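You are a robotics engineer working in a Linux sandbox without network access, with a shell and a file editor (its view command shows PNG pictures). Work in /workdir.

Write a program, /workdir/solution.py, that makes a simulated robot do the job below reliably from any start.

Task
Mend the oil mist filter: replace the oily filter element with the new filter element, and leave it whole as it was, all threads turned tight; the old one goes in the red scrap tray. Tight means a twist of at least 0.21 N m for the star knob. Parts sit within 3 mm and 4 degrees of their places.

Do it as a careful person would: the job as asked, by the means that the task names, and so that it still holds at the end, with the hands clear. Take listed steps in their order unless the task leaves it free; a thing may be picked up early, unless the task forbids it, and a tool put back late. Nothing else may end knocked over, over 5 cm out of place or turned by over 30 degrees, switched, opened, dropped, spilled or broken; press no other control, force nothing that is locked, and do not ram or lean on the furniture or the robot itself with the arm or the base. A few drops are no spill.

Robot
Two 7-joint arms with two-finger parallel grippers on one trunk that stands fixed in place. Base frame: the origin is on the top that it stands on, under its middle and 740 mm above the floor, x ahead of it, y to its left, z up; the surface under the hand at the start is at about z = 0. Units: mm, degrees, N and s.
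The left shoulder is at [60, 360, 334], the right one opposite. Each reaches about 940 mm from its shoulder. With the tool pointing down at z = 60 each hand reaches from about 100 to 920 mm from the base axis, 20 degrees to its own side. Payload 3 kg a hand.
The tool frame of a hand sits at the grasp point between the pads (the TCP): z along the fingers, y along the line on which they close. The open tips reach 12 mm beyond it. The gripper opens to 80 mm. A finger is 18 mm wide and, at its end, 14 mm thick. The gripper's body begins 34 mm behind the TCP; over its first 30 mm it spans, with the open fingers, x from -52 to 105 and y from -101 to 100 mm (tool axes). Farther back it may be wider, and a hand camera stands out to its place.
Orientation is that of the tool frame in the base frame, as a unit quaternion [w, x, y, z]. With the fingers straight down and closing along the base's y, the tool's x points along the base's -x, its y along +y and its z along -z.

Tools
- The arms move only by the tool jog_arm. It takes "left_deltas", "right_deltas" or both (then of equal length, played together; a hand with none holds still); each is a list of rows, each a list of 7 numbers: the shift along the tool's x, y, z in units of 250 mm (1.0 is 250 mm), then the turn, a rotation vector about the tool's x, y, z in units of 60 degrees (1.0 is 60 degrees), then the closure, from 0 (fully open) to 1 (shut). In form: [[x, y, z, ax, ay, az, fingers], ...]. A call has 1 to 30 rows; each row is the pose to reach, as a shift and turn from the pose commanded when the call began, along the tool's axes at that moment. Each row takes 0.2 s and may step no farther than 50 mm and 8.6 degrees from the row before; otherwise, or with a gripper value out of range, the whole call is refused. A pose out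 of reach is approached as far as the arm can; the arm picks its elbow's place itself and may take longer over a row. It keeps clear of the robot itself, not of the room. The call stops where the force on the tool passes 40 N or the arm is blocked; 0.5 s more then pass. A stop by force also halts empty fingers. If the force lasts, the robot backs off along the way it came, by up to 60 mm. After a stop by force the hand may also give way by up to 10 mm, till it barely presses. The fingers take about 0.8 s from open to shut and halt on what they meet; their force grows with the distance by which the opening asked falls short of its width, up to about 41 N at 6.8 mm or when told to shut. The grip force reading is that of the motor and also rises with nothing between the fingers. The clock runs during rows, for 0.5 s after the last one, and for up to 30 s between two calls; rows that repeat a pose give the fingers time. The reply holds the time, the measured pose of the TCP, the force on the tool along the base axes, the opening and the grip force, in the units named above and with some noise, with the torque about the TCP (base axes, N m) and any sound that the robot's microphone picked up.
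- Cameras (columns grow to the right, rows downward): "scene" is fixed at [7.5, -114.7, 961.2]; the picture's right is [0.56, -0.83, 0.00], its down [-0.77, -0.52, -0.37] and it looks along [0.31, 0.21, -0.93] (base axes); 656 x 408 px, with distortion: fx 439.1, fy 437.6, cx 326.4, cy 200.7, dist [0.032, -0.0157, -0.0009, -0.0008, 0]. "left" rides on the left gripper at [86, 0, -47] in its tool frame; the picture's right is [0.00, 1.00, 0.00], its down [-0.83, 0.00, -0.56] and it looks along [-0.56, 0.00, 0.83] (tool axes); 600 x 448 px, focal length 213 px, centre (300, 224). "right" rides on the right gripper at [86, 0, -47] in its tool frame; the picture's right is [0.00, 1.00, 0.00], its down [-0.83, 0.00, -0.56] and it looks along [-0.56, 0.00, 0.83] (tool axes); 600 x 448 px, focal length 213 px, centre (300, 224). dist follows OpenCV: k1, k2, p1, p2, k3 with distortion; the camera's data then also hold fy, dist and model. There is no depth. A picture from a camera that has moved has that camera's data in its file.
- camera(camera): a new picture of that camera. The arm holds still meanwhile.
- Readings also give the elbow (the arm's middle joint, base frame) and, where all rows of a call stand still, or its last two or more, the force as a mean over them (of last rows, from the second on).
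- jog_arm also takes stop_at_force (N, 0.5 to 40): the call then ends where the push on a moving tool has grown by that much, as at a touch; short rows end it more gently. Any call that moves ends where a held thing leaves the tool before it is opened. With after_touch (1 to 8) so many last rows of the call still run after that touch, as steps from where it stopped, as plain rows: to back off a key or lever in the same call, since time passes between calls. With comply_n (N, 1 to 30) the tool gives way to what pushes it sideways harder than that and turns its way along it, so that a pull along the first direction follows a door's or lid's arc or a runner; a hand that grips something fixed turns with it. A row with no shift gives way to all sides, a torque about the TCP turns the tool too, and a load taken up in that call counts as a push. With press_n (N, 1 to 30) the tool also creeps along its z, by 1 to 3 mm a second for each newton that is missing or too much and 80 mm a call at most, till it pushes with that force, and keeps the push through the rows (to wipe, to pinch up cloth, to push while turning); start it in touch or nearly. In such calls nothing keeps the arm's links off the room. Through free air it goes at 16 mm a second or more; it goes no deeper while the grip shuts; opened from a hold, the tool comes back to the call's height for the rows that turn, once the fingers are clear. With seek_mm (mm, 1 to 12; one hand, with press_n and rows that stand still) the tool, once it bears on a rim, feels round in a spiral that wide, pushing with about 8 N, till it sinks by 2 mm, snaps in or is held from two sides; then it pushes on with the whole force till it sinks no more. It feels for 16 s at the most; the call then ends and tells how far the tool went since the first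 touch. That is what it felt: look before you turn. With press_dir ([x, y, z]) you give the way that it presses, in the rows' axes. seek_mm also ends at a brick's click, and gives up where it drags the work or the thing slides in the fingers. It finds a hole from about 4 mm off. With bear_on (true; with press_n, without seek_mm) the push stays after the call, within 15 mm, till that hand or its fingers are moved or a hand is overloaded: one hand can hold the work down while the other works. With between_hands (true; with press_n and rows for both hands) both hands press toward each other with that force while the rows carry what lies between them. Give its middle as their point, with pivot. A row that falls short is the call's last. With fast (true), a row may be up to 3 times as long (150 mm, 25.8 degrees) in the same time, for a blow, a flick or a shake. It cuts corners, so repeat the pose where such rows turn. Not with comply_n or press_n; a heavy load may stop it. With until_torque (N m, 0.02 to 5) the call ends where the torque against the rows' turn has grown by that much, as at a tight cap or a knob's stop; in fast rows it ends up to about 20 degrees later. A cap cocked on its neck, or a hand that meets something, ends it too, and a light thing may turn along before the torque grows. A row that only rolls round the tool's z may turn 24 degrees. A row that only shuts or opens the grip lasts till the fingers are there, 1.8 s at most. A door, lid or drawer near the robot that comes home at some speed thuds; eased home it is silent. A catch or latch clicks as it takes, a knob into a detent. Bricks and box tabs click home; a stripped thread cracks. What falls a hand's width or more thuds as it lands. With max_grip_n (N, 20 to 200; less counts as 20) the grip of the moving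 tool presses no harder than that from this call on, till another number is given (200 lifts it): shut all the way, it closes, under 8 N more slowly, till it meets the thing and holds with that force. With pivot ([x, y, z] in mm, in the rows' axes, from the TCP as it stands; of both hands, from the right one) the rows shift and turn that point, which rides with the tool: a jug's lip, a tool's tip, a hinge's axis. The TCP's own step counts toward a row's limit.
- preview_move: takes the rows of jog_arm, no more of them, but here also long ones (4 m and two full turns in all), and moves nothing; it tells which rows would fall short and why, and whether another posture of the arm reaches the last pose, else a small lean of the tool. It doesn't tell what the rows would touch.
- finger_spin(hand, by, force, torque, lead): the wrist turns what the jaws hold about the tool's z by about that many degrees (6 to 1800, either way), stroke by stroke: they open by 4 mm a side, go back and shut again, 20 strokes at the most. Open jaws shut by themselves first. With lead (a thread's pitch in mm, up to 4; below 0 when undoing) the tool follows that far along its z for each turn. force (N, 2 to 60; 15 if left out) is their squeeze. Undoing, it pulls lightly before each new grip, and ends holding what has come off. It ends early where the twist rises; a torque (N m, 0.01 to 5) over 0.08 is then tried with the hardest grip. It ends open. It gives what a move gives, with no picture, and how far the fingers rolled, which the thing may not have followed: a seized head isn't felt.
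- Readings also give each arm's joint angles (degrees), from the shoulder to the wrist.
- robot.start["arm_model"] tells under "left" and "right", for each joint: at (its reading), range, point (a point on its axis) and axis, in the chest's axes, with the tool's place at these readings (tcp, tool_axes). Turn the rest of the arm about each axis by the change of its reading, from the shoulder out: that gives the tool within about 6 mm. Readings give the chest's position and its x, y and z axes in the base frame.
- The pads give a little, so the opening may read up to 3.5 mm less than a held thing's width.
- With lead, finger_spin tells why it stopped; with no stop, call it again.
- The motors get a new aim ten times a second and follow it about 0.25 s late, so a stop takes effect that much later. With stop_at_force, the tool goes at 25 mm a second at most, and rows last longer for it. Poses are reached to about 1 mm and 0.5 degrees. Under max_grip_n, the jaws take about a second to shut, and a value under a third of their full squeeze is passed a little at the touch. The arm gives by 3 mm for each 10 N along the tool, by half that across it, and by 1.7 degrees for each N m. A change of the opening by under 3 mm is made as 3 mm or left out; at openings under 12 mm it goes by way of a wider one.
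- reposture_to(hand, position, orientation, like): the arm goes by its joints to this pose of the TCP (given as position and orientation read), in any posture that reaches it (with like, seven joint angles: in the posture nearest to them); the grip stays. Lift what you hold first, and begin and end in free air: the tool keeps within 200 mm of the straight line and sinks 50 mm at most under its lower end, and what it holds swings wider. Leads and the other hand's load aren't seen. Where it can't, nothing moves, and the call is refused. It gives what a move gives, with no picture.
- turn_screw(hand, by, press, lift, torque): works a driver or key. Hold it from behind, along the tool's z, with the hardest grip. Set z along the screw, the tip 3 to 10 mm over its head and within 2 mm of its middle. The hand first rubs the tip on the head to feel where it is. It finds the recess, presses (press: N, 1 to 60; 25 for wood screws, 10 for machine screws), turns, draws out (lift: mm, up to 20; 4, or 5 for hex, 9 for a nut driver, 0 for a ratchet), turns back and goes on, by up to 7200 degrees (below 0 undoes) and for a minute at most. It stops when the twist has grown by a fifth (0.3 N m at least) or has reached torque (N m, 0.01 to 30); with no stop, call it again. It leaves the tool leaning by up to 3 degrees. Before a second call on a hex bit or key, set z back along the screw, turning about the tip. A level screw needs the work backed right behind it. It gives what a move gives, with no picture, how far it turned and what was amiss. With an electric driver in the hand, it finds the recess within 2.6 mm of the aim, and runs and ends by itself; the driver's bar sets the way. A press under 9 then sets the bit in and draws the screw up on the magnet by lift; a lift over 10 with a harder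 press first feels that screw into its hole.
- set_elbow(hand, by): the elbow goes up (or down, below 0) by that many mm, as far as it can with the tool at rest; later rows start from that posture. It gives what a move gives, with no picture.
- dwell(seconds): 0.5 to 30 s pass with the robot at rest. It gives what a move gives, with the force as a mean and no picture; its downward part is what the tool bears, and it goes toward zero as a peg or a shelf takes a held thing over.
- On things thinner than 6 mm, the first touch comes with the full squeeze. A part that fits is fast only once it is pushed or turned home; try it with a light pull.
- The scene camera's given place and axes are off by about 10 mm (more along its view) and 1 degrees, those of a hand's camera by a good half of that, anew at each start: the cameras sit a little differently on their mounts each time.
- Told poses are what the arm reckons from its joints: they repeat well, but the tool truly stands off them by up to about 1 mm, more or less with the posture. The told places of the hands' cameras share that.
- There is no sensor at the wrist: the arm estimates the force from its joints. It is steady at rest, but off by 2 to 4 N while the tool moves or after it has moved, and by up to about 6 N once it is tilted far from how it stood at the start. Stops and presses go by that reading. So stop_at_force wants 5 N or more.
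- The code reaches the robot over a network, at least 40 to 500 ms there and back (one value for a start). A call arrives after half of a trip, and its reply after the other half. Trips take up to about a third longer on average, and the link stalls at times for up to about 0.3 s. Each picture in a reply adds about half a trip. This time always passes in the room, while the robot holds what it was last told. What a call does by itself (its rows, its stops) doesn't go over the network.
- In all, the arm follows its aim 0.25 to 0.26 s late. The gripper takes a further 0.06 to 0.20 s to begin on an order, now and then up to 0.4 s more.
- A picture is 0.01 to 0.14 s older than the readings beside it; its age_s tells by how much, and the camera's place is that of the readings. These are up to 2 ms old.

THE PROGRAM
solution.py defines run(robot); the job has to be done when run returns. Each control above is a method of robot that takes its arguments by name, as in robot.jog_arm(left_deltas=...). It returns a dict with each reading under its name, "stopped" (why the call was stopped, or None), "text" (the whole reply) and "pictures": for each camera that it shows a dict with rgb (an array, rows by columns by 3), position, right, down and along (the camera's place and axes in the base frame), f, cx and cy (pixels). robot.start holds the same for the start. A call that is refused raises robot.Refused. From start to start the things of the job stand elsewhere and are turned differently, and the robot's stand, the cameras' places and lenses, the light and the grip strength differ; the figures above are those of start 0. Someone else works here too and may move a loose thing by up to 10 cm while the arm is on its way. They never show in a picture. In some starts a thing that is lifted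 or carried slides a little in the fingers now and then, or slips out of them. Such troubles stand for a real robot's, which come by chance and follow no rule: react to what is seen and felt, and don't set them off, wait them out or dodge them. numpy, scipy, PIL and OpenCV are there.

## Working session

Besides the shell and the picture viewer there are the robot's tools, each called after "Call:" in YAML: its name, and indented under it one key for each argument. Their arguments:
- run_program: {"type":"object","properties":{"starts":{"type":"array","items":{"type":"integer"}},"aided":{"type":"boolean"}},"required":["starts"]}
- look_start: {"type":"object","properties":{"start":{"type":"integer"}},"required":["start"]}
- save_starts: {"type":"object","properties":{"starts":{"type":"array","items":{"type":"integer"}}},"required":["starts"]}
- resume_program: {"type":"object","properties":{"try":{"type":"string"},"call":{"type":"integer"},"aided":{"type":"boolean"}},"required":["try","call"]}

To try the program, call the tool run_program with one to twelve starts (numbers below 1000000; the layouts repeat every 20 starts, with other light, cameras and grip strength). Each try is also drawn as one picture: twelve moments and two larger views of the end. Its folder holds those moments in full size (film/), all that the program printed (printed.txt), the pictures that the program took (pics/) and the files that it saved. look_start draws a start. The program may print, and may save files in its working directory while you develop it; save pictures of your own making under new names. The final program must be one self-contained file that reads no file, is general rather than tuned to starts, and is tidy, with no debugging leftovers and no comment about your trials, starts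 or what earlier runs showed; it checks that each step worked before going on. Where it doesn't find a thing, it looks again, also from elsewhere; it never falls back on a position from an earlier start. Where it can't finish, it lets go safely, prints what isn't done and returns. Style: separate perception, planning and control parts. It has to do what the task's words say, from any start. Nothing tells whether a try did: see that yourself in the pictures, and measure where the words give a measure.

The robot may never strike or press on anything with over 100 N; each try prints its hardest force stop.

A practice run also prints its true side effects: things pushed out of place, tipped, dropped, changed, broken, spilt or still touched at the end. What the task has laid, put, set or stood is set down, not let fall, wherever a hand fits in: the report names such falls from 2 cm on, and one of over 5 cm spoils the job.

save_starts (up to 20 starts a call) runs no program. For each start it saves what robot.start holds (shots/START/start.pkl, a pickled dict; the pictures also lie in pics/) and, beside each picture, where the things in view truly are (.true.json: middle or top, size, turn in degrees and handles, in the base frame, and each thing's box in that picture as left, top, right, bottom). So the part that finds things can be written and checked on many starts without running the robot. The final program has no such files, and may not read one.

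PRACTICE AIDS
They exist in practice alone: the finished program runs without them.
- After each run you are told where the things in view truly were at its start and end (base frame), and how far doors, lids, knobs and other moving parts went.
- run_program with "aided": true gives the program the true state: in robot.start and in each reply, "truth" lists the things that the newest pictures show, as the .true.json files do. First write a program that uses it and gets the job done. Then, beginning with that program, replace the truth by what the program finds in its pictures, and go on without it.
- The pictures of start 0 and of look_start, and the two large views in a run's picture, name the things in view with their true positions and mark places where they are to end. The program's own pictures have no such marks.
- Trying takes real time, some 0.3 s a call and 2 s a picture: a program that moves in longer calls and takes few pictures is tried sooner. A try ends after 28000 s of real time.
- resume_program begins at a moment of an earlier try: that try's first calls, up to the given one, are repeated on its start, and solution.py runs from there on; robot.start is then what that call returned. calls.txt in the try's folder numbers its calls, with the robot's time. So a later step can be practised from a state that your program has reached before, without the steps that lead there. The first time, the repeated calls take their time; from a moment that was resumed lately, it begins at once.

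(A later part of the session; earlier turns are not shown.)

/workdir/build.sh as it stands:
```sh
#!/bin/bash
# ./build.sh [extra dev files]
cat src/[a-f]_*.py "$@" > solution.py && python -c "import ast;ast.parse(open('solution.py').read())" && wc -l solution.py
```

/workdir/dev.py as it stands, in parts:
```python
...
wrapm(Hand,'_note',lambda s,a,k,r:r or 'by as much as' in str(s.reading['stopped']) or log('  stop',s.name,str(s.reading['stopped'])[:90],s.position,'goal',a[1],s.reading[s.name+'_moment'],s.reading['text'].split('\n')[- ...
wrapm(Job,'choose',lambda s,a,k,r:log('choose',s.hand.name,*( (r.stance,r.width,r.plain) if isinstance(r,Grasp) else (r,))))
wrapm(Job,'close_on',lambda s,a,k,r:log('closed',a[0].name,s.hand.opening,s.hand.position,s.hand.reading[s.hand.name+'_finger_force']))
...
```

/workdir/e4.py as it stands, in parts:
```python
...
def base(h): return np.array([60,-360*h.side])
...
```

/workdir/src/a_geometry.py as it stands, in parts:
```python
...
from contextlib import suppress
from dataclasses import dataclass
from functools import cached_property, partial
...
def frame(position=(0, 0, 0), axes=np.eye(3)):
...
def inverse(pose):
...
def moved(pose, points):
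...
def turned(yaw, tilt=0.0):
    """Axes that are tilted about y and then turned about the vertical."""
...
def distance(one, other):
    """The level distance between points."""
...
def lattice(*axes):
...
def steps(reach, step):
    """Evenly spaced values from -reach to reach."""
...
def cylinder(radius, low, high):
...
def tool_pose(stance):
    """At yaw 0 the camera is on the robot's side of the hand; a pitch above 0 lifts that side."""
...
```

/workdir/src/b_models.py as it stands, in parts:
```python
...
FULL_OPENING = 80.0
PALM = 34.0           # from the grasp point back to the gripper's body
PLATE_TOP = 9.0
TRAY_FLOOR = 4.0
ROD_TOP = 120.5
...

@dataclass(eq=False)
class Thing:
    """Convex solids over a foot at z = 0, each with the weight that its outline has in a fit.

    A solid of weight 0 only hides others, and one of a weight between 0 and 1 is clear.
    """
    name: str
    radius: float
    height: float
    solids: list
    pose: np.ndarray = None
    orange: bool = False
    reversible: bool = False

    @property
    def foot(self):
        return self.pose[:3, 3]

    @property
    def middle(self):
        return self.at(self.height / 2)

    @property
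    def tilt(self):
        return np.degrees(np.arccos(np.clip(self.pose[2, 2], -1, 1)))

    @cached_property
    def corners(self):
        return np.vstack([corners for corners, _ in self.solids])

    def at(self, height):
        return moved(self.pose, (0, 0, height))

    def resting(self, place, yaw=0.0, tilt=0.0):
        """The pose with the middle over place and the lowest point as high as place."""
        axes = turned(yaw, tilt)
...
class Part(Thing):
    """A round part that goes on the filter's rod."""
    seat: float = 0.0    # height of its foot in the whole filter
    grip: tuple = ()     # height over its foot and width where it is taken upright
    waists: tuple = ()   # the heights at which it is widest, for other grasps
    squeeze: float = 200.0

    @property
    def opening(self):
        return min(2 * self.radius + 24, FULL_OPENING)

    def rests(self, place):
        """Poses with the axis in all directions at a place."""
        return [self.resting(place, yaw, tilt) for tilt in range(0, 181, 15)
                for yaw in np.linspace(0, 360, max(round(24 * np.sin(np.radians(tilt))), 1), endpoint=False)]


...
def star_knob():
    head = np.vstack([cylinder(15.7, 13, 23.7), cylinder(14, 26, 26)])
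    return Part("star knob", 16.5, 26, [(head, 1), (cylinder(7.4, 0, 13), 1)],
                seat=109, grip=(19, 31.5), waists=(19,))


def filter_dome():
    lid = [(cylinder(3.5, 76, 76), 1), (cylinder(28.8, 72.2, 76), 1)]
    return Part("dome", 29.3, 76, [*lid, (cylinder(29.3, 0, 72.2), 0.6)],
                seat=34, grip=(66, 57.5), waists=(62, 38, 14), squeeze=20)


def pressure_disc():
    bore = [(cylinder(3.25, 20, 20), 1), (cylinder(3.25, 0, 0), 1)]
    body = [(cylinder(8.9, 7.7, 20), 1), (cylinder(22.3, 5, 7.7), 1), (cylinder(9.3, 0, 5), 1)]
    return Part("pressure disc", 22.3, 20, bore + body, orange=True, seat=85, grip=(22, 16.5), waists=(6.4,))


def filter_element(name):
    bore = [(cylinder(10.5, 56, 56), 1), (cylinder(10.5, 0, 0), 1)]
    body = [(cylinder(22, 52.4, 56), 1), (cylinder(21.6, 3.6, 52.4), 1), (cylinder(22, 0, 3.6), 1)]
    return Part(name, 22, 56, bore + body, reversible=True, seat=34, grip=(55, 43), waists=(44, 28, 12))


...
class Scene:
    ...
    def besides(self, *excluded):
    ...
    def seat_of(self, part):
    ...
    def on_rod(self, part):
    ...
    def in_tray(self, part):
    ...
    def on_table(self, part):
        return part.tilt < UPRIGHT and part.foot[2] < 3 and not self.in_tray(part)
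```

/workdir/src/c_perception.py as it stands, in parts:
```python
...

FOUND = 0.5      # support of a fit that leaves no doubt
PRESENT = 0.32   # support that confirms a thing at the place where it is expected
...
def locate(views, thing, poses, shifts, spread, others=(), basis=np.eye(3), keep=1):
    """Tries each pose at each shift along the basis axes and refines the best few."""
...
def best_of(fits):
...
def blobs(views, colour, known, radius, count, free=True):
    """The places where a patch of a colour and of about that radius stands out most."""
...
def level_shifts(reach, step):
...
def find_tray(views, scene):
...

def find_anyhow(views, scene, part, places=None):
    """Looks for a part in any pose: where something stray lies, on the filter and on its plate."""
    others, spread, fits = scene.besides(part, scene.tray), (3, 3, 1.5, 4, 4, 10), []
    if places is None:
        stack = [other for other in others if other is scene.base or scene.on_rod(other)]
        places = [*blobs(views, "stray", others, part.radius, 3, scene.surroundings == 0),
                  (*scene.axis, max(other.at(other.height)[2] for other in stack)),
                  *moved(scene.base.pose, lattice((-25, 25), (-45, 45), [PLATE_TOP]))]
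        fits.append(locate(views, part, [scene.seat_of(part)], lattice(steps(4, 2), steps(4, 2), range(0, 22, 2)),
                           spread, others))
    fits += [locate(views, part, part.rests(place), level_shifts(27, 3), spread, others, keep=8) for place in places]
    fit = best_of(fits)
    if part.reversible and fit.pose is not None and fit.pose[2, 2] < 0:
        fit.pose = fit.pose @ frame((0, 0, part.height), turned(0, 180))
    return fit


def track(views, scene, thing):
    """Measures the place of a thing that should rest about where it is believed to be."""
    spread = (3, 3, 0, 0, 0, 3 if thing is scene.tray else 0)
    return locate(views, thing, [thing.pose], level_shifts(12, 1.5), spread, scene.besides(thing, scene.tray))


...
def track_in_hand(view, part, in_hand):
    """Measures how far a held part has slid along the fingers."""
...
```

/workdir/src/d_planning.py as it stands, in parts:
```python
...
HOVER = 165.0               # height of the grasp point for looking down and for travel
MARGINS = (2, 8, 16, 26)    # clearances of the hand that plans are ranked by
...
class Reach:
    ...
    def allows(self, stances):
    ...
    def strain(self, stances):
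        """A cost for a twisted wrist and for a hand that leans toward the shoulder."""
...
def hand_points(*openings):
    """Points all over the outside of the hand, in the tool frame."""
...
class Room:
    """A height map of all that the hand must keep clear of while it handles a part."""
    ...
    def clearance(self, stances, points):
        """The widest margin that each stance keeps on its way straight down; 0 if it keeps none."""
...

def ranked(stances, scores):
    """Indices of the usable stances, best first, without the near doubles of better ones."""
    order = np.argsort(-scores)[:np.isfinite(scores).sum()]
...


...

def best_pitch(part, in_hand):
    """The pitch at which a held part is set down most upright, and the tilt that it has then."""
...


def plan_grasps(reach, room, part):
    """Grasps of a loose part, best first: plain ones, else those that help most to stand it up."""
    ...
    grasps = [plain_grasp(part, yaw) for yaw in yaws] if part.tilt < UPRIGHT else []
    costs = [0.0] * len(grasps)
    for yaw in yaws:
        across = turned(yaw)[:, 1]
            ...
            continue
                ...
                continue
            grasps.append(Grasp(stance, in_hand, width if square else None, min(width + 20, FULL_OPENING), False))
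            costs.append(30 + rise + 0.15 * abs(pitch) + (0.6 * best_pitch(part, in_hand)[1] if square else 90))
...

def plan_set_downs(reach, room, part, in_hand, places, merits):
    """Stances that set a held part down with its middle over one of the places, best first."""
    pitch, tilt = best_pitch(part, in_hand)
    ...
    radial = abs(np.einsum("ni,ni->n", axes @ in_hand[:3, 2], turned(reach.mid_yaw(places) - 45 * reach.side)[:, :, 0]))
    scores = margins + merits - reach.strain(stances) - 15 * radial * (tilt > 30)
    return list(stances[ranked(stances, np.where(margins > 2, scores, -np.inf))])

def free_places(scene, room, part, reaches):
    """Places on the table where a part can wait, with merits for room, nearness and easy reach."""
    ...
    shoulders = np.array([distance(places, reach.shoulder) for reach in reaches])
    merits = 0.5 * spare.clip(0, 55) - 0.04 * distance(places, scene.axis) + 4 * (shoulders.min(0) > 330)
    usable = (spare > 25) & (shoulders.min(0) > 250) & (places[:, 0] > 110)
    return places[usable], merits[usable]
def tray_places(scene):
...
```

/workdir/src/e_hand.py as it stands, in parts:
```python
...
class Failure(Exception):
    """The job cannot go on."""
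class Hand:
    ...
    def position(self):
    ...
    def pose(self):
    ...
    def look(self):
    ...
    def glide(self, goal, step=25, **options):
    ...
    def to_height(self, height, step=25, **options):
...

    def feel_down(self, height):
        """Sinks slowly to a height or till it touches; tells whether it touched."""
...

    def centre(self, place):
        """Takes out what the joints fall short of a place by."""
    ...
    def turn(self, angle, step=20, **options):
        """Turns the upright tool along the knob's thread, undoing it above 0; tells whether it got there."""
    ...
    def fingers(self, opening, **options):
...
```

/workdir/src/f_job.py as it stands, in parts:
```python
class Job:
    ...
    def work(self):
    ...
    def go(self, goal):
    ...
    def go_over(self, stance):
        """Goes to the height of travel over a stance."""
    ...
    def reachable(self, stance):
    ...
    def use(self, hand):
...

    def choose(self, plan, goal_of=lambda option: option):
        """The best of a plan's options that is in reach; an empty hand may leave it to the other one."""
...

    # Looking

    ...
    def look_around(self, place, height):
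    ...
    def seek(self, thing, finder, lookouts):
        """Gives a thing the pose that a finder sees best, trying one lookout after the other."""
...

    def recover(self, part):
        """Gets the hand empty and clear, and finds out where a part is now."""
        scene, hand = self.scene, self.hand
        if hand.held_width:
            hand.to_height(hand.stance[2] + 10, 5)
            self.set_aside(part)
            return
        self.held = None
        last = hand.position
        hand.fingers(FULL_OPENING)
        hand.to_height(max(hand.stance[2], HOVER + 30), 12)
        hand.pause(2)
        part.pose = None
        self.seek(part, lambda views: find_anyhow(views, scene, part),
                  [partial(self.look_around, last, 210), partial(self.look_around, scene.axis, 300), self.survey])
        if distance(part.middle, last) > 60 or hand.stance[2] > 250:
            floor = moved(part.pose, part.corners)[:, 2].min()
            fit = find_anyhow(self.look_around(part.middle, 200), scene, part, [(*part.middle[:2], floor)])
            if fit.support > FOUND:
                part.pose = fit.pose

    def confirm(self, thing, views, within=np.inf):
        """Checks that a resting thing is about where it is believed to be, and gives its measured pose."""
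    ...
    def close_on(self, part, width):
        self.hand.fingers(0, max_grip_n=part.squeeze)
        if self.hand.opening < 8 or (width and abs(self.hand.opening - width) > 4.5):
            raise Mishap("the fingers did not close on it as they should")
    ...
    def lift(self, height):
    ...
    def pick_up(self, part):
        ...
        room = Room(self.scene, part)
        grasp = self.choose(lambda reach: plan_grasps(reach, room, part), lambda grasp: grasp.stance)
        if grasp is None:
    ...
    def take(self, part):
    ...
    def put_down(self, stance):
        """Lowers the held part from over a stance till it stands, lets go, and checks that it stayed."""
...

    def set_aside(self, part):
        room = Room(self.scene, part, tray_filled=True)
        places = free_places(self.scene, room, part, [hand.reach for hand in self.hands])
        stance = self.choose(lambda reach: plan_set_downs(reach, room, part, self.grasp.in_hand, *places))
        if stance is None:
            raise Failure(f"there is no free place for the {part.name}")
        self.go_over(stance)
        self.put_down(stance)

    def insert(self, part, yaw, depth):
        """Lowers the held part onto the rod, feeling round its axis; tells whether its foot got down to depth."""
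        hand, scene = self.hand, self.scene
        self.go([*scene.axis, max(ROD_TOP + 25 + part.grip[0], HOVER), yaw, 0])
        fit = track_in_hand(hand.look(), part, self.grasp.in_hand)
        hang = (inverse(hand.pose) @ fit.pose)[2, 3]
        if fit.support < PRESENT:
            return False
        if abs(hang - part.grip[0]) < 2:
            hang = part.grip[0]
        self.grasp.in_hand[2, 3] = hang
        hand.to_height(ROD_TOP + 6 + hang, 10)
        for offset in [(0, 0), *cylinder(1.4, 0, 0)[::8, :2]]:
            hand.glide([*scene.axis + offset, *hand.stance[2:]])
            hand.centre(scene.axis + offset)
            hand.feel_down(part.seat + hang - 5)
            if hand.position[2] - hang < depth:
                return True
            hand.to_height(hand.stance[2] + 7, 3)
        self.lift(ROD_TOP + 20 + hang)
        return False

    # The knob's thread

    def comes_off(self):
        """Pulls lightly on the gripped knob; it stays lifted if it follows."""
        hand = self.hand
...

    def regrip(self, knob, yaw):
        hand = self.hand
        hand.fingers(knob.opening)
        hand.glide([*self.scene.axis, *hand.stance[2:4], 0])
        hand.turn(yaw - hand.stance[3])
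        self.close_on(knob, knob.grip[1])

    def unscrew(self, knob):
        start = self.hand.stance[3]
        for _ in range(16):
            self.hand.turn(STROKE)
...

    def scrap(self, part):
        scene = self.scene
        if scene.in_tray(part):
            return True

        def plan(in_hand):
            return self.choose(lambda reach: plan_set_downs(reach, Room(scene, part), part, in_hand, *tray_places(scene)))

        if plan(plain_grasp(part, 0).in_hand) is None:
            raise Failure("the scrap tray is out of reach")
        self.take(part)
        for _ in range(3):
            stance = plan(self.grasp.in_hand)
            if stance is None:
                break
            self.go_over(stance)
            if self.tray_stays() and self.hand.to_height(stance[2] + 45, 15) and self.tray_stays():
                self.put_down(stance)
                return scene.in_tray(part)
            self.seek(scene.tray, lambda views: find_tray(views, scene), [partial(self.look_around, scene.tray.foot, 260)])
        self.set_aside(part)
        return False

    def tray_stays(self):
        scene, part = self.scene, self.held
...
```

```bash
cd /workdir && grep -v "closed star" runs/024_start18/log.txt | cut -c1-210 | sed -n 6,110p
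```

```text
121 #14 calibrate filter sup 0.77 ev 194 [210.  -49.9  67.5] tilt 0 0.1s
135 #18 calibrate filter sup 0.80 ev 806 [210.1 -49.8  67.5] tilt 0 0.3s
140 #19 track_on_rod star knob sup 0.47 ev 17 [210.1 -50.  122.2] tilt 0 err [ 0.1 -0.   0.2] tt 0 0.0s
146 feel 128.0 False [210.2 -50.1 127.8] [-2.3, -0.6, 2.0]
277 choose right [ 330.1 -169.8   19.    20.1    0. ]
293 feel 7.0 True [ 330.5 -169.7   18.3] [-1.8, 0.4, 0.7]
298 #20 track star knob sup 0.57 ev 17 [ 331.1 -170.3   13. ] tilt 0 err [ 1.1 -0.3  0. ] tt 0 0.0s
304 #21 track_on_rod dome sup 0.74 ev 78 [210.3 -49.9  71.7] tilt 0 err [ 0.3  0.1 -0.3] tt 0 0.0s
311 feel 100.0 False [210.2 -49.5  99.8] [-2.3, 0.1, -0.1]
313 closed dome 57.8 [210.1 -49.6  99.9] 17.8
316 choose right [110.1  90.2  66.   83.7   0. ]
327 feel 54.0 True [109.8  89.9  65.7] [-1.2, 0.4, 1.9]
332 #22 track dome sup 0.88 ev 86 [110.3  89.3  38. ] tilt 0 err [0.3 0.3 0. ] tt 0 0.0s
338 #23 track_on_rod pressure disc sup 0.69 ev 57 [210.1 -49.3  94.3] tilt 0 err [ 0.1  0.7 -0.7] tt 0 0.0s
345 feel 107.0 False [209.9 -49.5 107. ] [-0.6, 1.7, 1.9]
347 closed pressure disc 16.1 [209.8 -49.5 107. ] 36.3
349 choose right [ 390.1 -289.8   22.    57.     0. ]
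360 feel 10.0 True [ 389.6 -289.3   21.9] [-1.4, 0.1, 0.7]
365 #24 track pressure disc sup 0.74 ev 46 [ 389.9 -289.7   10. ] tilt 0 err [0.9 0.3 0. ] tt 0 0.0s
393 choose left [  77.7 -161.2   59.  -118.1    0. ]
398 #25 track_on_rod oily element sup 0.71 ev 72 [210.7 -50.5  61.3] tilt 0 err [ 0.7 -0.5 -0.7] tt 0 0.0s
405 feel 89.0 False [210.5 -50.   88.9] [1.5, -1.7, 2.3]
407 closed oily element 43.1 [210.5 -50.   89. ] 35.2
410 choose left [  77.7 -161.2   59.  -118.1    0. ]
413 #26 track scrap tray sup 0.91 ev 98 [  73.3 -161.4   14. ] tilt 0 err [ 1.3 -0.4  0. ] tt 0 0.0s
416 #27 track scrap tray sup 0.92 ev 134 [  72.8 -162.    14. ] tilt 0 err [ 0.8 -1.   0. ] tt 0 0.0s
420 feel 47.0 True [  77.8 -161.9   59. ] [0.7, -0.9, 2.3]
425 #28 track oily element sup 0.74 ev 67 [  78.7 -161.9   32. ] tilt 0 err [0.7 0.1 0. ] tt 0 0.0s
425 choose left [ 231.2   81.5   55.  -105.     0. ] 43 True
432 #29 track new element sup 0.74 ev 63 [230.8  81.7  28. ] tilt 0 err [ 0.8 -0.3  0. ] tt 0 0.0s
437 #30 track new element sup 0.70 ev 86 [230.7  81.1  28. ] tilt 0 err [ 0.7 -0.9  0. ] tt 0 0.0s
445 feel 55.0 False [230.4  81.6  55.2] [1.0, -1.3, 1.7]
447 closed new element 43.1 [230.4  81.6  55.3] 36.4
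453 #31 track_in_hand new element sup 0.64 ev 86 [210.8 -48.5 173.8] tilt 0 err [0.8 0.5 0.8] tt 0 0.0s
468 feel 84 True [211.  -50.8  89.5] [1.1, -1.4, 2.0]
472 #32 track_on_rod new element sup 0.68 ev 67 [211.1 -51.   61.7] tilt 0 err [ 1.1 -0.  -0.3] tt 0 0.0s
472 choose left [ 389.9 -289.7   22.   -75.     0. ] 16.5 True
480 #33 track pressure disc sup 0.73 ev 45 [ 390.8 -290.1   10. ] tilt 0 err [ 1.8 -0.1  0. ] tt 0 0.1s
485 #34 track pressure disc sup 0.81 ev 72 [ 390.8 -290.6   10. ] tilt 0 err [ 1.8 -0.6  0. ] tt 0 0.1s
493 feel 22.0 False [ 391.2 -290.5   22.6] [1.0, -0.9, -0.4]
496 closed pressure disc 16.0 [ 391.2 -290.5   22.7] 36.3
503 #35 track_in_hand pressure disc sup 0.75 ev 45 [211.4 -48.1 156.1] tilt 0 err [ 0.4 -0.1  1.1] tt 0 0.0s
509 feel 102 True [210.5 -50.6 123. ] [-0.2, -1.6, -0.3]
517 feel 102 True [210.8 -50.3 129.8] [-1.0, -2.3, -0.4]
525 feel 102 True [211.1 -49.  135.8] [-0.4, -2.3, 0.3]
534 feel 102 True [210.4 -49.6 126.5] [-1.3, -4.6, -0.8]
542 feel 102 True [210.2 -49.7 125.2] [4.8, -1.1, 0.2]
550 feel 102 True [209.6 -51.7 123.3] [2.4, 1.0, 2.5]
558 feel 102 True [210.8 -51.2 122.2] [-1.2, -0.3, -0.1]
562 choose left [ 390.9 -289.7   22.   -78.     0. ]
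572 feel 10.0 True [ 393.2 -291.1   22.8] [1.5, -0.8, 1.8]
578 #36 track pressure disc sup 0.71 ev 42 [ 394.2 -290.5   10. ] tilt 0 err [ 1.2 -0.5  0. ] tt 0 0.0s
578 choose left [ 394.2 -290.5   22.   -75.     0. ] 16.5 True
582 #37 track pressure disc sup 0.72 ev 44 [ 394.4 -290.2   10. ] tilt 0 err [ 1.4 -0.2  0. ] tt 0 0.1s
587 #38 track pressure disc sup 0.00 ev -42 [ 387.2 -278.5   10. ] tilt 0 err [ 60.2 -59.5   0. ] tt 0 0.0s
628 #41 find_anyhow pressure disc sup 0.84 ev 138 [ 327.8 -218.8   11.4] tilt 2 err [0.8 0.2 1.4] tt 0 16.4s
676 #44 find_anyhow pressure disc sup 0.81 ev 126 [ 328.2 -218.9   11.8] tilt 1 err [1.2 0.1 1.8] tt 0 1.0s
676 choose left [ 328.1 -219.1   23.8 -110.1    0. ] 16.5 True
688 #45 track pressure disc sup 0.69 ev 41 [ 328.4 -219.    11.8] tilt 1 err [ 1.4 -0.   1.8] tt 0 0.0s
694 #46 track pressure disc sup 0.78 ev 66 [ 328.1 -218.8   11.8] tilt 1 err [1.1 0.2 1.8] tt 0 0.0s
702 feel 23.8 False [ 328.1 -218.9   23.6] [0.5, -0.4, 2.7]
704 closed pressure disc 16.7 [ 328.1 -218.9   23.7] 36.1
709 #47 track_in_hand pressure disc sup 0.62 ev 33 [211.  -47.9 156.1] tilt 0 err [1.  1.1 2.1] tt 0 0.0s
720 feel 102 True [210.5 -50.4 108.4] [1.0, -1.4, 1.0]
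724 #48 track_on_rod pressure disc sup 0.70 ev 56 [211.  -50.3  95.3] tilt 0 err [ 1.  -0.3  0.3] tt 0 0.0s
724 choose left [110.3  89.3  62.  -15.   25. ] 58.599999999999994 False
732 #49 track dome sup 0.72 ev 54 [110.8  89.8  38. ] tilt 0 err [0.8 0.8 0. ] tt 0 0.0s
737 #50 track dome sup 0.78 ev 88 [110.8  89.8  38. ] tilt 0 err [0.8 0.8 0. ] tt 0 0.0s
744 feel 62.0 False [110.7  89.4  62.2] [1.5, -0.5, 0.5]
746 closed dome 56.8 [110.7  89.5  62.1] 17.5
748 choose left [ 270.9  110.3   62.  -139.8   25. ]
763 feel 50.0 True [270.8 111.4  62.3] [-0.2, -2.0, 0.8]
797 #53 find_anyhow dome sup 0.87 ev 196 [272.1 112.8  38. ] tilt 0 err [ 1.1  0.8 -0. ] tt 0 13.7s
797 choose left [271.9 112.8  66.  -15.3   0. ] 57.5 True
819 #54 track dome sup 0.80 ev 74 [272.2 113.2  38. ] tilt 0 err [ 1.2  1.2 -0. ] tt 0 0.0s
823 #55 track dome sup 0.83 ev 102 [272.4 112.8  38. ] tilt 0 err [ 1.4  0.8 -0. ] tt 0 0.0s
831 feel 66.0 False [271.9 113.4  65.8] [1.1, -1.1, 2.6]
834 closed dome 57.8 [271.8 113.5  65.8] 17.9
842 #56 track_in_hand dome sup 0.74 ev 91 [211.8 -49.6 184.1] tilt 0 err [0.8 0.4 1.1] tt 0 0.0s
856 feel 95 True [210.5 -50.2 100.1] [0.8, -1.3, 2.5]
860 #57 track_on_rod dome sup 0.72 ev 72 [211.4 -49.3  72.4] tilt 0 err [1.4 0.7 0.4] tt 0 0.0s
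860 choose left [ 331.1 -170.3   19.    15.     0. ] 31.5 True
868 #58 track star knob sup 0.59 ev 18 [ 331.7 -169.6   13. ] tilt 0 err [1.7 0.4 0. ] tt 0 0.0s
874 #59 track star knob sup 0.53 ev 22 [ 331.2 -169.6   13. ] tilt 0 err [1.2 0.4 0. ] tt 0 0.0s
882 feel 19.0 False [ 331.9 -169.5   18.8] [-0.1, -1.1, 1.0]
890 #60 track_in_hand star knob sup 0.60 ev 28 [211.6 -49.8 159.4] tilt 0 err [ 1.6  0.2 -0.6] tt 0 0.0s
894 feel 123 True [211.6 -50.4 133.9] [-0.8, -1.2, 2.4]
[-240 -0.05]919   stop left stopped in row 1 (left hand): the force on the tool passed its limit at 40 N (the readings [210.4 -50.6 133.2] goal [210.9 -49.7 132.6   5.    0. ] [-0.08, 0.14, 0.07] 
1012   stop left stopped in row 3 (left hand): the torque grew by the amount asked; the commanded pose is n [210.9 -50.6 128. ] goal [ 210.9  -49.7  127.9 -235.     0. ] [-0.06, 0.21, -0.08] 
[-3 0.61][-3 0.50][-3 0.59]1021 tighten (np.float64(-0.00027739605974719424),) True
1024 #61 track_on_rod star knob sup 0.45 ev 16 [210.8 -49.5 122.4] tilt 0 err [0.8 0.5 0.4] tt 0 0.0s
```

```bash
cd /workdir && cat > ed.py <<'E'
def sub(f,a,b):
    f={'a':'src/a_geometry.py','b':'src/b_models.py','c':'src/c_perception.py','d':'src/d_planning.py','e':'src/e_hand.py','f':'src/f_job.py'}.get(f,f)
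    s=open(f).read();assert s.count(a)==1,(f,a,s.count(a));open(f,'w').write(s.replace(a,b))
def between(f,a,b,new):
    g={'a':'src/a_geometry.py','b':'src/b_models.py','c':'src/c_perception.py','d':'src/d_planning.py','e':'src/e_hand.py','f':'src/f_job.py'}.get(f,f)
    s=open(g).read();i=s.index(a);j=s.index(b,i+1);open(g,'w').write(s[:i]+new+s[j:])
E
python - <<'E'
from ed import *
# feel_down keeps the line
between('e','    def feel_down(','    def centre(','''    def feel_down(self, height, force=7):
        """Sinks slowly to a height or till it touches; tells whether it touched."""
        x, y, _, yaw, pitch = self.stance
        if self.to_height(height, 3, stop_at_force=force):
            return False
        if "row's line" in self.reading["text"]:
            self.stance = np.array([x, y, self.position[2], yaw, pitch])
            self.aim = tool_pose(self.stance)
        return True

''')
# options with scores
between('d','@dataclass\nclass Grasp','def best_pitch','''@dataclass
class Option:
    stance: np.ndarray
    score: float


@dataclass
class Grasp(Option):
    in_hand: np.ndarray   # the part's pose in the tool frame
    width: float          # None where the part will shift as the fingers close
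    opening: float
    plain: bool           # upright and from straight above, as it must be held to go on the rod


def plain_grasp(part, yaw):
    stance = np.array([*part.at(part.grip[0]), yaw, 0])
    return Grasp(stance, 0, frame((0, 0, part.grip[0]), turned(0, 180)), part.grip[1], part.opening, True)


''')
sub('d','    costs = [0.0] * len(grasps)\n','')
between('d','            grasps.append(Grasp(stance, in_hand','def plan_set_downs','''            cost = 40 + rise + 0.15 * abs(pitch) + (0.6 * best_pitch(part, in_hand)[1] if square else 90)
            opening = min(round(width) + 20, FULL_OPENING)
            grasps.append(Grasp(stance, -cost, in_hand, width if square else None, opening, False))
    stances, openings = np.array([grasp.stance for grasp in grasps]), np.array([grasp.opening for grasp in grasps])
    margins, usable = np.zeros(len(grasps)), reach.allows(stances)
    for opening in np.unique(openings[usable]):
        chosen = usable & (openings == opening)
        margins[chosen] = room.clearance(stances[chosen], hand_points(opening, opening - 20))
    scores = [grasp.score for grasp in grasps] + merit_of(margins) - reach.strain(stances)
    return [replace(grasps[i], score=scores[i]) for i in ranked(stances, scores)]


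''')
sub('d','''    scores = margins + merits - reach.strain(stances) - 15 * radial * (tilt > 30)
    return list(stances[ranked(stances, np.where(margins > 2, scores, -np.inf))])''','''    scores = merits + merit_of(margins) - reach.strain(stances) - 15 * radial * (tilt > 30)
    return [Option(stances[i], scores[i]) for i in ranked(stances, scores)]''')
sub('d','def ranked(stances','''def merit_of(margins):
    return np.where(margins > 0, margins - 20 * (margins == MARGINS[0]), -np.inf)


def ranked(stances''')
sub('d','Stances that set a held part down','Options for setting a held part down')
sub('d','+ 4 * (shoulders.min(0) > 330)','+ 12 * (shoulders.min(0) > 330)')
sub('d','(spare > 25) &','(spare > 15) &')
sub('a','from dataclasses import dataclass','from dataclasses import dataclass, replace')
between('f','    def choose(','    # Looking','''    def choose(self, plan, hands, accept=bool):
        """The best of a plan's options that one of the hands can reach; that hand is put to work."""
        plans = [(options, hand) for hand in hands if (options := plan(hand.reach))]
        for options, hand in sorted(plans, key=lambda entry: -entry[0][0].score - 12 * (entry[1] is self.hand)):
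            self.use(hand)
            for option in options:
                if self.reachable(option.stance) and accept(option):
                    return option
        return None

    def choose_place(self, part, grasp):
        room = Room(self.scene, part, tray_filled=True)
        places = free_places(self.scene, room, part, [hand.reach for hand in self.hands])
        return self.choose(lambda reach: plan_set_downs(reach, room, part, grasp.in_hand, *places), [self.hand])

    def choose_tray_place(self, part, grasp, hands):
        room, places = Room(self.scene, part), tray_places(self.scene)
        return self.choose(lambda reach: plan_set_downs(reach, room, part, grasp.in_hand, *places), hands)

''')
sub('f',"grasp = self.choose(lambda reach: plan_grasps(reach, room, part), lambda grasp: grasp.stance)","""grasp = self.choose(lambda reach: plan_grasps(reach, room, part), self.hands,
                            lambda grasp: grasp.plain or self.choose_place(part, grasp))""")
between('f','    def set_aside(','    # The knob','''    def set_aside(self, part):
        place = self.choose_place(part, self.grasp)
        if place is None:
            raise Failure(f"there is no free place for the {part.name}")
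        self.go_over(place.stance)
        self.put_down(place.stance)

    def insert(self, part, yaw, depth):
        """Lowers the held part onto the rod, feeling round its axis; tells whether its foot got down to depth."""
        hand, scene = self.hand, self.scene
        self.go([*scene.axis, max(ROD_TOP + 25 + part.grip[0], HOVER), yaw, 0])
        fit = track_in_hand(hand.look(), part, self.grasp.in_hand)
        hang = (inverse(hand.pose) @ fit.pose)[2, 3]
        if fit.support < PRESENT:
            return False
        if abs(hang - part.grip[0]) < 2:
            hang = part.grip[0]
        self.grasp.in_hand[2, 3] = hang
        hand.to_height(ROD_TOP + 6 + hang, 10)
        for offset in [(0, 0), *cylinder(1.4, 0, 0)[::8, :2]]:
            hand.glide([*scene.axis + offset, *hand.stance[2:]])
            hand.centre(scene.axis + offset)
            for force in (7, 10, 14, 14):
                hand.feel_down(part.seat + hang - 5, force)
                foot = hand.position[2] - hang
                if foot < depth:
                    return True
                if foot > part.mouth - 4:
                    break
                hand.glide([*hand.position, yaw, 0])
            hand.to_height(part.mouth + 4 + hang, 5)
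        self.lift(ROD_TOP + 20 + hang)
        return False

''')
sub('b',"    grip: tuple = ()  ","    mouth: float = 0.0   # height of its foot where its bore meets what it goes onto\n    grip: tuple = ()  ")
sub('b',"seat=109, grip","seat=109, mouth=ROD_TOP, grip")
sub('b',"seat=34, grip=(66","seat=34, mouth=ROD_TOP - 72.2, grip=(66")
sub('b',"orange=True, seat=85, grip","orange=True,\n                seat=85, mouth=ROD_TOP, grip")
sub('b',"reversible=True, seat=34, grip","reversible=True,\n                seat=34, mouth=39, grip")
between('f','    def scrap(','    def tray_stays','''    def scrap(self, part):
        scene = self.scene
        if scene.in_tray(part):
            return True
        if self.choose_tray_place(part, plain_grasp(part, 0), self.hands) is None:
            raise Failure("the scrap tray is out of reach")
        self.take(part)
        for _ in range(3):
            place = self.choose_tray_place(part, self.grasp, [self.hand])
            if place is None:
                break
            self.go_over(place.stance)
            if self.tray_stays() and self.hand.to_height(place.stance[2] + 45, 15) and self.tray_stays():
                self.put_down(place.stance)
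                return scene.in_tray(part)
            self.seek(scene.tray, lambda views: find_tray(views, scene),
                      [partial(self.look_around, scene.tray.foot, 260)])
        self.set_aside(part)
        return False

''')
# regrip where the knob has centred the hand
between('f','    def regrip(','    def unscrew','''    def regrip(self, knob, yaw):
        """Takes a new grip at a yaw, over the place to which the knob has drawn the hand."""
        hand = self.hand
        place = hand.position[:2]
        hand.fingers(knob.opening)
        hand.glide([*place, *hand.stance[2:4], 0])
        hand.turn(yaw - hand.stance[3])
        self.close_on(knob, knob.grip[1])

''')
sub('dev.py',"(r.stance,r.width,r.plain) if isinstance(r,Grasp) else (r,)","(r.stance,round(r.score),r.width,r.plain) if isinstance(r,Grasp) else (r.stance,round(r.score)) if r else (r,)")
E
grep -n "closed star" runs/024_start16/log.txt | cut -c1-90 | tail -12;  grep "closed star" runs/024_start18/log.txt | cut -c1-90 | tail -12
```

```text
19:239 closed star knob 31.9 [309.7 -49.6 134.8] 39.5
72:516 closed star knob 31.6 [169.  -29.5  19.3] 39.1
75:[-240 0.18]538 closed star knob 31.3 [310.  -50.4 134.3] 39.2
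76:[-240 0.17]550 closed star knob 31.3 [309.7 -50.6 134.3] 38.9
77:[-240 0.05]564 closed star knob 31.3 [310.1 -50.3 133.4] 38.9
78:[-240 0.02]577 closed star knob 31.3 [310.5 -50.2 132. ] 38.6
79:[-240 0.18]590 closed star knob 31.3 [310.1 -50.4 131.1] 38.8
80:[-240 0.19]602 closed star knob 31.3 [310.6 -50.2 130.4] 39.1
81:[-240 0.14]614 closed star knob 31.3 [310.7 -50.3 129.9] 39.0
83:625 closed star knob 31.3 [310.4 -50.4 128.9] 38.7
84:[-240 -0.03]637 closed star knob 31.3 [309.9 -50.4 128.2] 38.7
86:[-240 -0.15]642 closed star knob 31.6 [309.3 -50.6 128.1] 38.7
271 closed star knob 31.4 [210.1 -49.9 134. ] 36.6
884 closed star knob 31.5 [ 331.8 -169.4   18.6] 36.1
[-240 0.00]907 closed star knob 31.4 [210.8 -50.5 133.9] 35.8
919 closed star knob 31.4 [210.4 -50.6 133.2] 35.6
[-240 -0.06]935 closed star knob 31.4 [210.9 -50.6 132.7] 35.7
[-240 -0.00]948 closed star knob 31.4 [211.2 -50.6 132.2] 35.8
[-240 0.06]960 closed star knob 31.4 [211.3 -50.5 131.2] 36.4
[-240 -0.10]973 closed star knob 31.4 [211.2 -50.6 130.4] 36.3
[-240 0.05]986 closed star knob 31.4 [210.6 -50.6 129.7] 35.7
[-240 -0.12]999 closed star knob 31.2 [211.4 -50.4 129.2] 35.8
[-240 0.06]1011 closed star knob 31.2 [211.  -50.2 128. ] 36.5
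[-240 -0.04]1018 closed star knob 31.5 [210.9 -50.3 127.7] 36.0
```

```bash
cd /workdir && python - <<'E'
from ed import *
between('f','    def regrip(','    def unscrew','''    def regrip(self, knob, yaw):
        hand = self.hand
        hand.fingers(knob.opening)
        hand.glide([*self.scene.axis, *hand.stance[2:4], 0])
        hand.turn(yaw - hand.stance[3])
        self.close_on(knob, knob.grip[1])

''')
sub('f','''        self.hand.fingers(0, max_grip_n=part.squeeze)
''','''        """Meets the part gently, then squeezes."""
        for force in sorted({GENTLE_GRIP, part.squeeze}):
            self.hand.fingers(0, max_grip_n=force)
''')
sub('b',"squeeze=20)","squeeze=GENTLE_GRIP)")
sub('b',"PLATE_TOP = 9.0","GENTLE_GRIP = 20.0\nPLATE_TOP = 9.0")
sub('c','FOUND = 0.5      # support of a fit that leaves no doubt','SURE = 0.65      # support of a fit that ends a search at once\nFOUND = 0.5      # support that is accepted for the best fit of a search')
between('c','def find_anyhow(','def track(','''def find_anyhow(views, scene, part, hints=()):
    """Looks for a part in any pose: at the hinted places, where something stray lies, and on the filter."""
    others, spread = scene.besides(part, scene.tray), (3, 3, 1.5, 4, 4, 10)
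    stack = [other for other in others if other is scene.base or scene.on_rod(other)]
    fits = [locate(views, part, [scene.seat_of(part)], lattice(steps(4, 2), steps(4, 2), range(0, 22, 2)),
                   spread, others)]
    for place in [*hints, *blobs(views, "stray", others, part.radius, 3, scene.surroundings == 0),
                  (*scene.axis, max(other.at(other.height)[2] for other in stack)),
                  *moved(scene.base.pose, lattice((-25, 25), (-45, 45), [PLATE_TOP]))]:
        fits.append(locate(views, part, part.rests(place), level_shifts(27, 3), spread, others, keep=8))
        if fits[-1].support > SURE:
            break
    fit = best_of(fits)
    if part.reversible and fit.pose is not None and fit.pose[2, 2] < 0:
        fit.pose = fit.pose @ frame((0, 0, part.height), turned(0, 180))
    return fit


''')
between('f','    def recover(','    def confirm(','''    def recover(self, part):
        """Gets the hand empty and clear, and finds out where a part is now."""
        scene, hand = self.scene, self.hand
        if hand.held_width:
            hand.to_height(hand.stance[2] + 10, 5)
            self.set_aside(part)
            return
        self.held = None
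        last = hand.position
        hand.fingers(FULL_OPENING)
        hand.to_height(max(hand.stance[2], HOVER + 30), 12)
        part.pose = None
        self.seek(part, lambda views: find_anyhow(views, scene, part, [(*last[:2], 0)]),
                  [partial(self.look_around, last, 210), partial(self.look_around, scene.axis, 300), self.survey])
        if distance(part.middle, last) > 60 or hand.stance[2] > 250:
            fit = find_anyhow(self.look_around(part.middle, 200), scene, part, [(*part.middle[:2], part.bottom)])
            if fit.support > FOUND:
                part.pose = fit.pose
        if part.bottom < 3 and not scene.in_tray(part):
            part.pose = frame((0, 0, -part.bottom)) @ part.pose

''')
sub('b','''    @cached_property
    def corners''','''    @property
    def bottom(self):
        return moved(self.pose, self.corners)[:, 2].min()

    @cached_property
    def corners''')
sub('b',"part.foot[2] < 3 and not","part.bottom < 3 and not")
E
./build.sh dev.py
```

```text
1476 solution.py
```

Call:
run_program:
  starts: [14,4,10,11,12,13]
  aided: true

```text
start 14: the program ran to its end; ended at 831 s after 446 calls; force stops 0; side effects: none; picture: runs/025_start14/film.png
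truly, at the start (base frame, mm): new filter element middle [130.0, 67.0, 28.0], turned -55.0 degrees; filter dome middle [260.0, -50.0, 72.0], turned -90.0 degrees; star knob middle [260.0, -50.0, 122.0], turned -90.0 degrees; oily filter element middle [260.0, -50.0, 62.0], turned -90.0 degrees; tray top [196.0, -245.0, 4.0], turned -81.0 degrees; filter leaflet middle [453.0, -45.0, 133.0], turned -93.0 degrees; yellow sensor middle [370.0, -582.0, 46.0], turned -90.0 degrees
truly, at the end (base frame, mm): new filter element middle [259.0, -50.0, 62.0], turned -27.0 degrees; filter dome middle [260.0, -50.0, 72.0], turned -88.0 degrees; star knob middle [260.0, -50.0, 122.0], turned 112.0 degrees; oily filter element middle [214.0, -243.0, 32.0], turned -102.0 degrees; tray top [196.0, -245.0, 4.0], turned -82.0 degrees; filter leaflet middle [453.0, -45.0, 133.0], turned -93.0 degrees; red scrap tray middle [196.0, -245.0, 14.0], turned -82.0 degrees
The pressure disc: it is not where it was expected.
tighten -0.06 True
cpu 17

start 4: the program ran to its end; ended at 1000 s after 442 calls; force stops 0; side effects: none; picture: runs/025_start4/film.png
truly, at the start (base frame, mm): new filter element middle [281.0, 253.0, 28.0], turned -144.0 degrees; pressure disc middle [310.0, 0.0, 95.0], turned -90.0 degrees; filter dome middle [310.0, 0.0, 72.0], turned -90.0 degrees; star knob middle [310.0, 0.0, 122.0], turned -90.0 degrees; oily filter element middle [310.0, 0.0, 62.0], turned -90.0 degrees; tray top [289.0, -189.0, 4.0], turned -127.0 degrees; filter leaflet middle [607.0, -47.0, 133.0], turned -92.0 degrees
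truly, at the end (base frame, mm): new filter element middle [310.0, 0.0, 62.0], turned -164.0 degrees; pressure disc middle [310.0, 1.0, 95.0], turned -128.0 degrees; filter dome middle [310.0, 1.0, 72.0], turned -89.0 degrees; star knob middle [310.0, 0.0, 122.0], turned 112.0 degrees; oily filter element middle [291.0, -189.0, 32.0], turned -101.0 degrees; tray top [289.0, -189.0, 4.0], turned -127.0 degrees; red scrap tray middle [289.0, -189.0, 14.0], turned -127.0 degrees; filter leaflet middle [607.0, -47.0, 133.0], turned -92.0 degrees
The pressure disc: it is not where it was expected.
tighten -0.09 True
cpu 18

start 10: the program ran to its end; ended at 812 s after 421 calls; force stops 0; side effects: none; picture: runs/025_start10/film.png
truly, at the start (base frame, mm): new filter element middle [311.0, 206.0, 28.0], turned 84.0 degrees; filter dome middle [310.0, 50.0, 72.0], turned -90.0 degrees; star knob middle [310.0, 50.0, 122.0], turned -90.0 degrees; oily filter element middle [310.0, 50.0, 62.0], turned -90.0 degrees; tray top [273.0, -182.0, 4.0], turned -71.0 degrees; filter leaflet middle [524.0, 159.0, 133.0], turned -93.0 degrees
truly, at the end (base frame, mm): new filter element middle [310.0, 51.0, 62.0], turned 53.0 degrees; filter dome middle [311.0, 50.0, 72.0], turned -87.0 degrees; star knob middle [310.0, 50.0, 122.0], turned 95.0 degrees; oily filter element middle [277.0, -181.0, 32.0], turned -107.0 degrees; tray top [273.0, -182.0, 4.0], turned -71.0 degrees; filter leaflet middle [524.0, 159.0, 133.0], turned -93.0 degrees; red scrap tray middle [273.0, -182.0, 14.0], turned -71.0 degrees
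tighten 0.03 True
cpu 13

start 11: the program ran to its end; ended at 979 s after 547 calls; force stops 0; side effects: none; picture: runs/025_start11/film.png
truly, at the start (base frame, mm): pressure disc middle [310.0, 50.0, 95.0], turned -90.0 degrees; filter dome middle [310.0, 50.0, 72.0], turned -90.0 degrees; star knob middle [310.0, 50.0, 122.0], turned -90.0 degrees; oily filter element middle [310.0, 50.0, 62.0], turned -90.0 degrees; tray top [354.0, -164.0, 4.0], turned -116.0 degrees; filter leaflet middle [604.0, 108.0, 133.0], turned -87.0 degrees; yellow sensor middle [420.0, -482.0, 46.0], turned -90.0 degrees
truly, at the end (base frame, mm): new filter element middle [310.0, 50.0, 62.0], turned 85.0 degrees; pressure disc middle [310.0, 49.0, 95.0], turned 172.0 degrees; filter dome middle [310.0, 50.0, 72.0], turned -82.0 degrees; star knob middle [310.0, 50.0, 122.0], turned 114.0 degrees; oily filter element middle [353.0, -164.0, 32.0], turned -116.0 degrees; tray top [354.0, -164.0, 4.0], turned -116.0 degrees; filter leaflet middle [604.0, 108.0, 133.0], turned -87.0 degrees; red scrap tray middle [354.0, -164.0, 14.0], turned -116.0 degrees
The dome: it did not come up freely.
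The new element: it slipped out of the fingers.
The pressure disc: it is not where it was expected.
The dome: it did not come up freely.
tighten -0.0 True
cpu 45

start 12: the program ran to its end; ended at 738 s after 416 calls; force stops 0; side effects: none; picture: runs/025_start12/film.png
truly, at the start (base frame, mm): new filter element middle [279.0, 225.0, 28.0], turned 133.0 degrees; pressure disc middle [310.0, 0.0, 95.0], turned -90.0 degrees; filter dome middle [310.0, 0.0, 72.0], turned -90.0 degrees; star knob middle [310.0, 0.0, 122.0], turned -90.0 degrees; oily filter element middle [310.0, 0.0, 62.0], turned -90.0 degrees; filter leaflet middle [581.0, -80.0, 133.0], turned -103.0 degrees
truly, at the end (base frame, mm): new filter element middle [310.0, 0.0, 62.0], turned 113.0 degrees; pressure disc middle [310.0, 0.0, 95.0], turned -80.0 degrees; filter dome middle [310.0, 0.0, 72.0], turned -91.0 degrees; star knob middle [310.0, 0.0, 122.0], turned 116.0 degrees; oily filter element middle [272.0, -211.0, 32.0], turned -104.0 degrees; tray top [268.0, -211.0, 4.0], turned -78.0 degrees; filter leaflet middle [581.0, -80.0, 133.0], turned -103.0 degrees; red scrap tray middle [268.0, -211.0, 14.0], turned -78.0 degrees
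tighten -0.11 True
cpu 12

start 13: the program ran to its end; ended at 896 s after 450 calls; force stops 0; side effects: none; picture: runs/025_start13/film.png
truly, at the start (base frame, mm): new filter element middle [152.0, 116.0, 28.0], turned 7.0 degrees; filter dome middle [260.0, 100.0, 72.0], turned -90.0 degrees; star knob middle [260.0, 100.0, 122.0], turned -90.0 degrees; oily filter element middle [260.0, 100.0, 62.0], turned -90.0 degrees; tray top [272.0, -139.0, 4.0], turned -85.0 degrees; filter leaflet middle [483.0, -38.0, 133.0], turned -93.0 degrees
truly, at the end (base frame, mm): new filter element middle [260.0, 101.0, 62.0], turned -1.0 degrees; pressure disc middle [481.0, 245.0, 10.0], turned 45.0 degrees; filter dome middle [380.0, 260.0, 38.0], turned -124.0 degrees; star knob middle [160.0, -40.0, 13.0], turned 40.0 degrees; oily filter element middle [276.0, -125.0, 32.0], turned 176.0 degrees; tray top [272.0, -139.0, 4.0], turned -85.0 degrees; filter leaflet middle [483.0, -38.0, 133.0], turned -93.0 degrees
The pressure disc: the hand was stopped on its way.
The oily element: the hand was stopped on its way.
The oily element: the hand was stopped on its way.
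The oily element: the hand was stopped on its way.
The oily element: the hand was stopped on its way.
The pressure disc: the hand was stopped on its way.
The pressure disc: the hand was stopped on its way.
The pressure disc: the hand was stopped on its way.
The pressure disc: the hand was stopped on its way.
The pressure disc: it is not where it was expected.
~~~~~~~~~~~~~^^
  File "solution.py", line 984, in persist
    self.recover(part)
    ~~~~~~~~~~~~^^^^^^
  File "solution.py", line 1144, in recover
    fit = find_anyhow(self.look_around(part.middle, 200), scene, part, [(*part.middle[:2], part.bottom)])
  File "solution.py", line 1447, in g
    t0=time.time();fit=f(*a,**k);th=get(a);s=''
                       ~^^^^^^^^
  File "solution.py", line 565, in find_anyhow
    fits = [locate(views, part, [scene.seat_of(part)], lattice(steps(4, 2), steps(4, 2), range(0, 22, 2)),
            ~~~~~~^^^^^^^^^^^^^^^^^^^^^^^^^^^^^^^^^^^^^^^^^^^^^^^^^^^^^^^^^^^^^^^^^^^^^^^^^^^^^^^^^^^^^^^^
                   spread, others)]
                   ^^^^^^^^^^^^^^^
  File "solution.py", line 499, in locate
    ranked.append((score.max(), frame(shifts[score.argmax()]) @ pose))
                   ^^^^^^^^^
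AttributeError: 'int' object has no attribute 'max'

cpu 68
```

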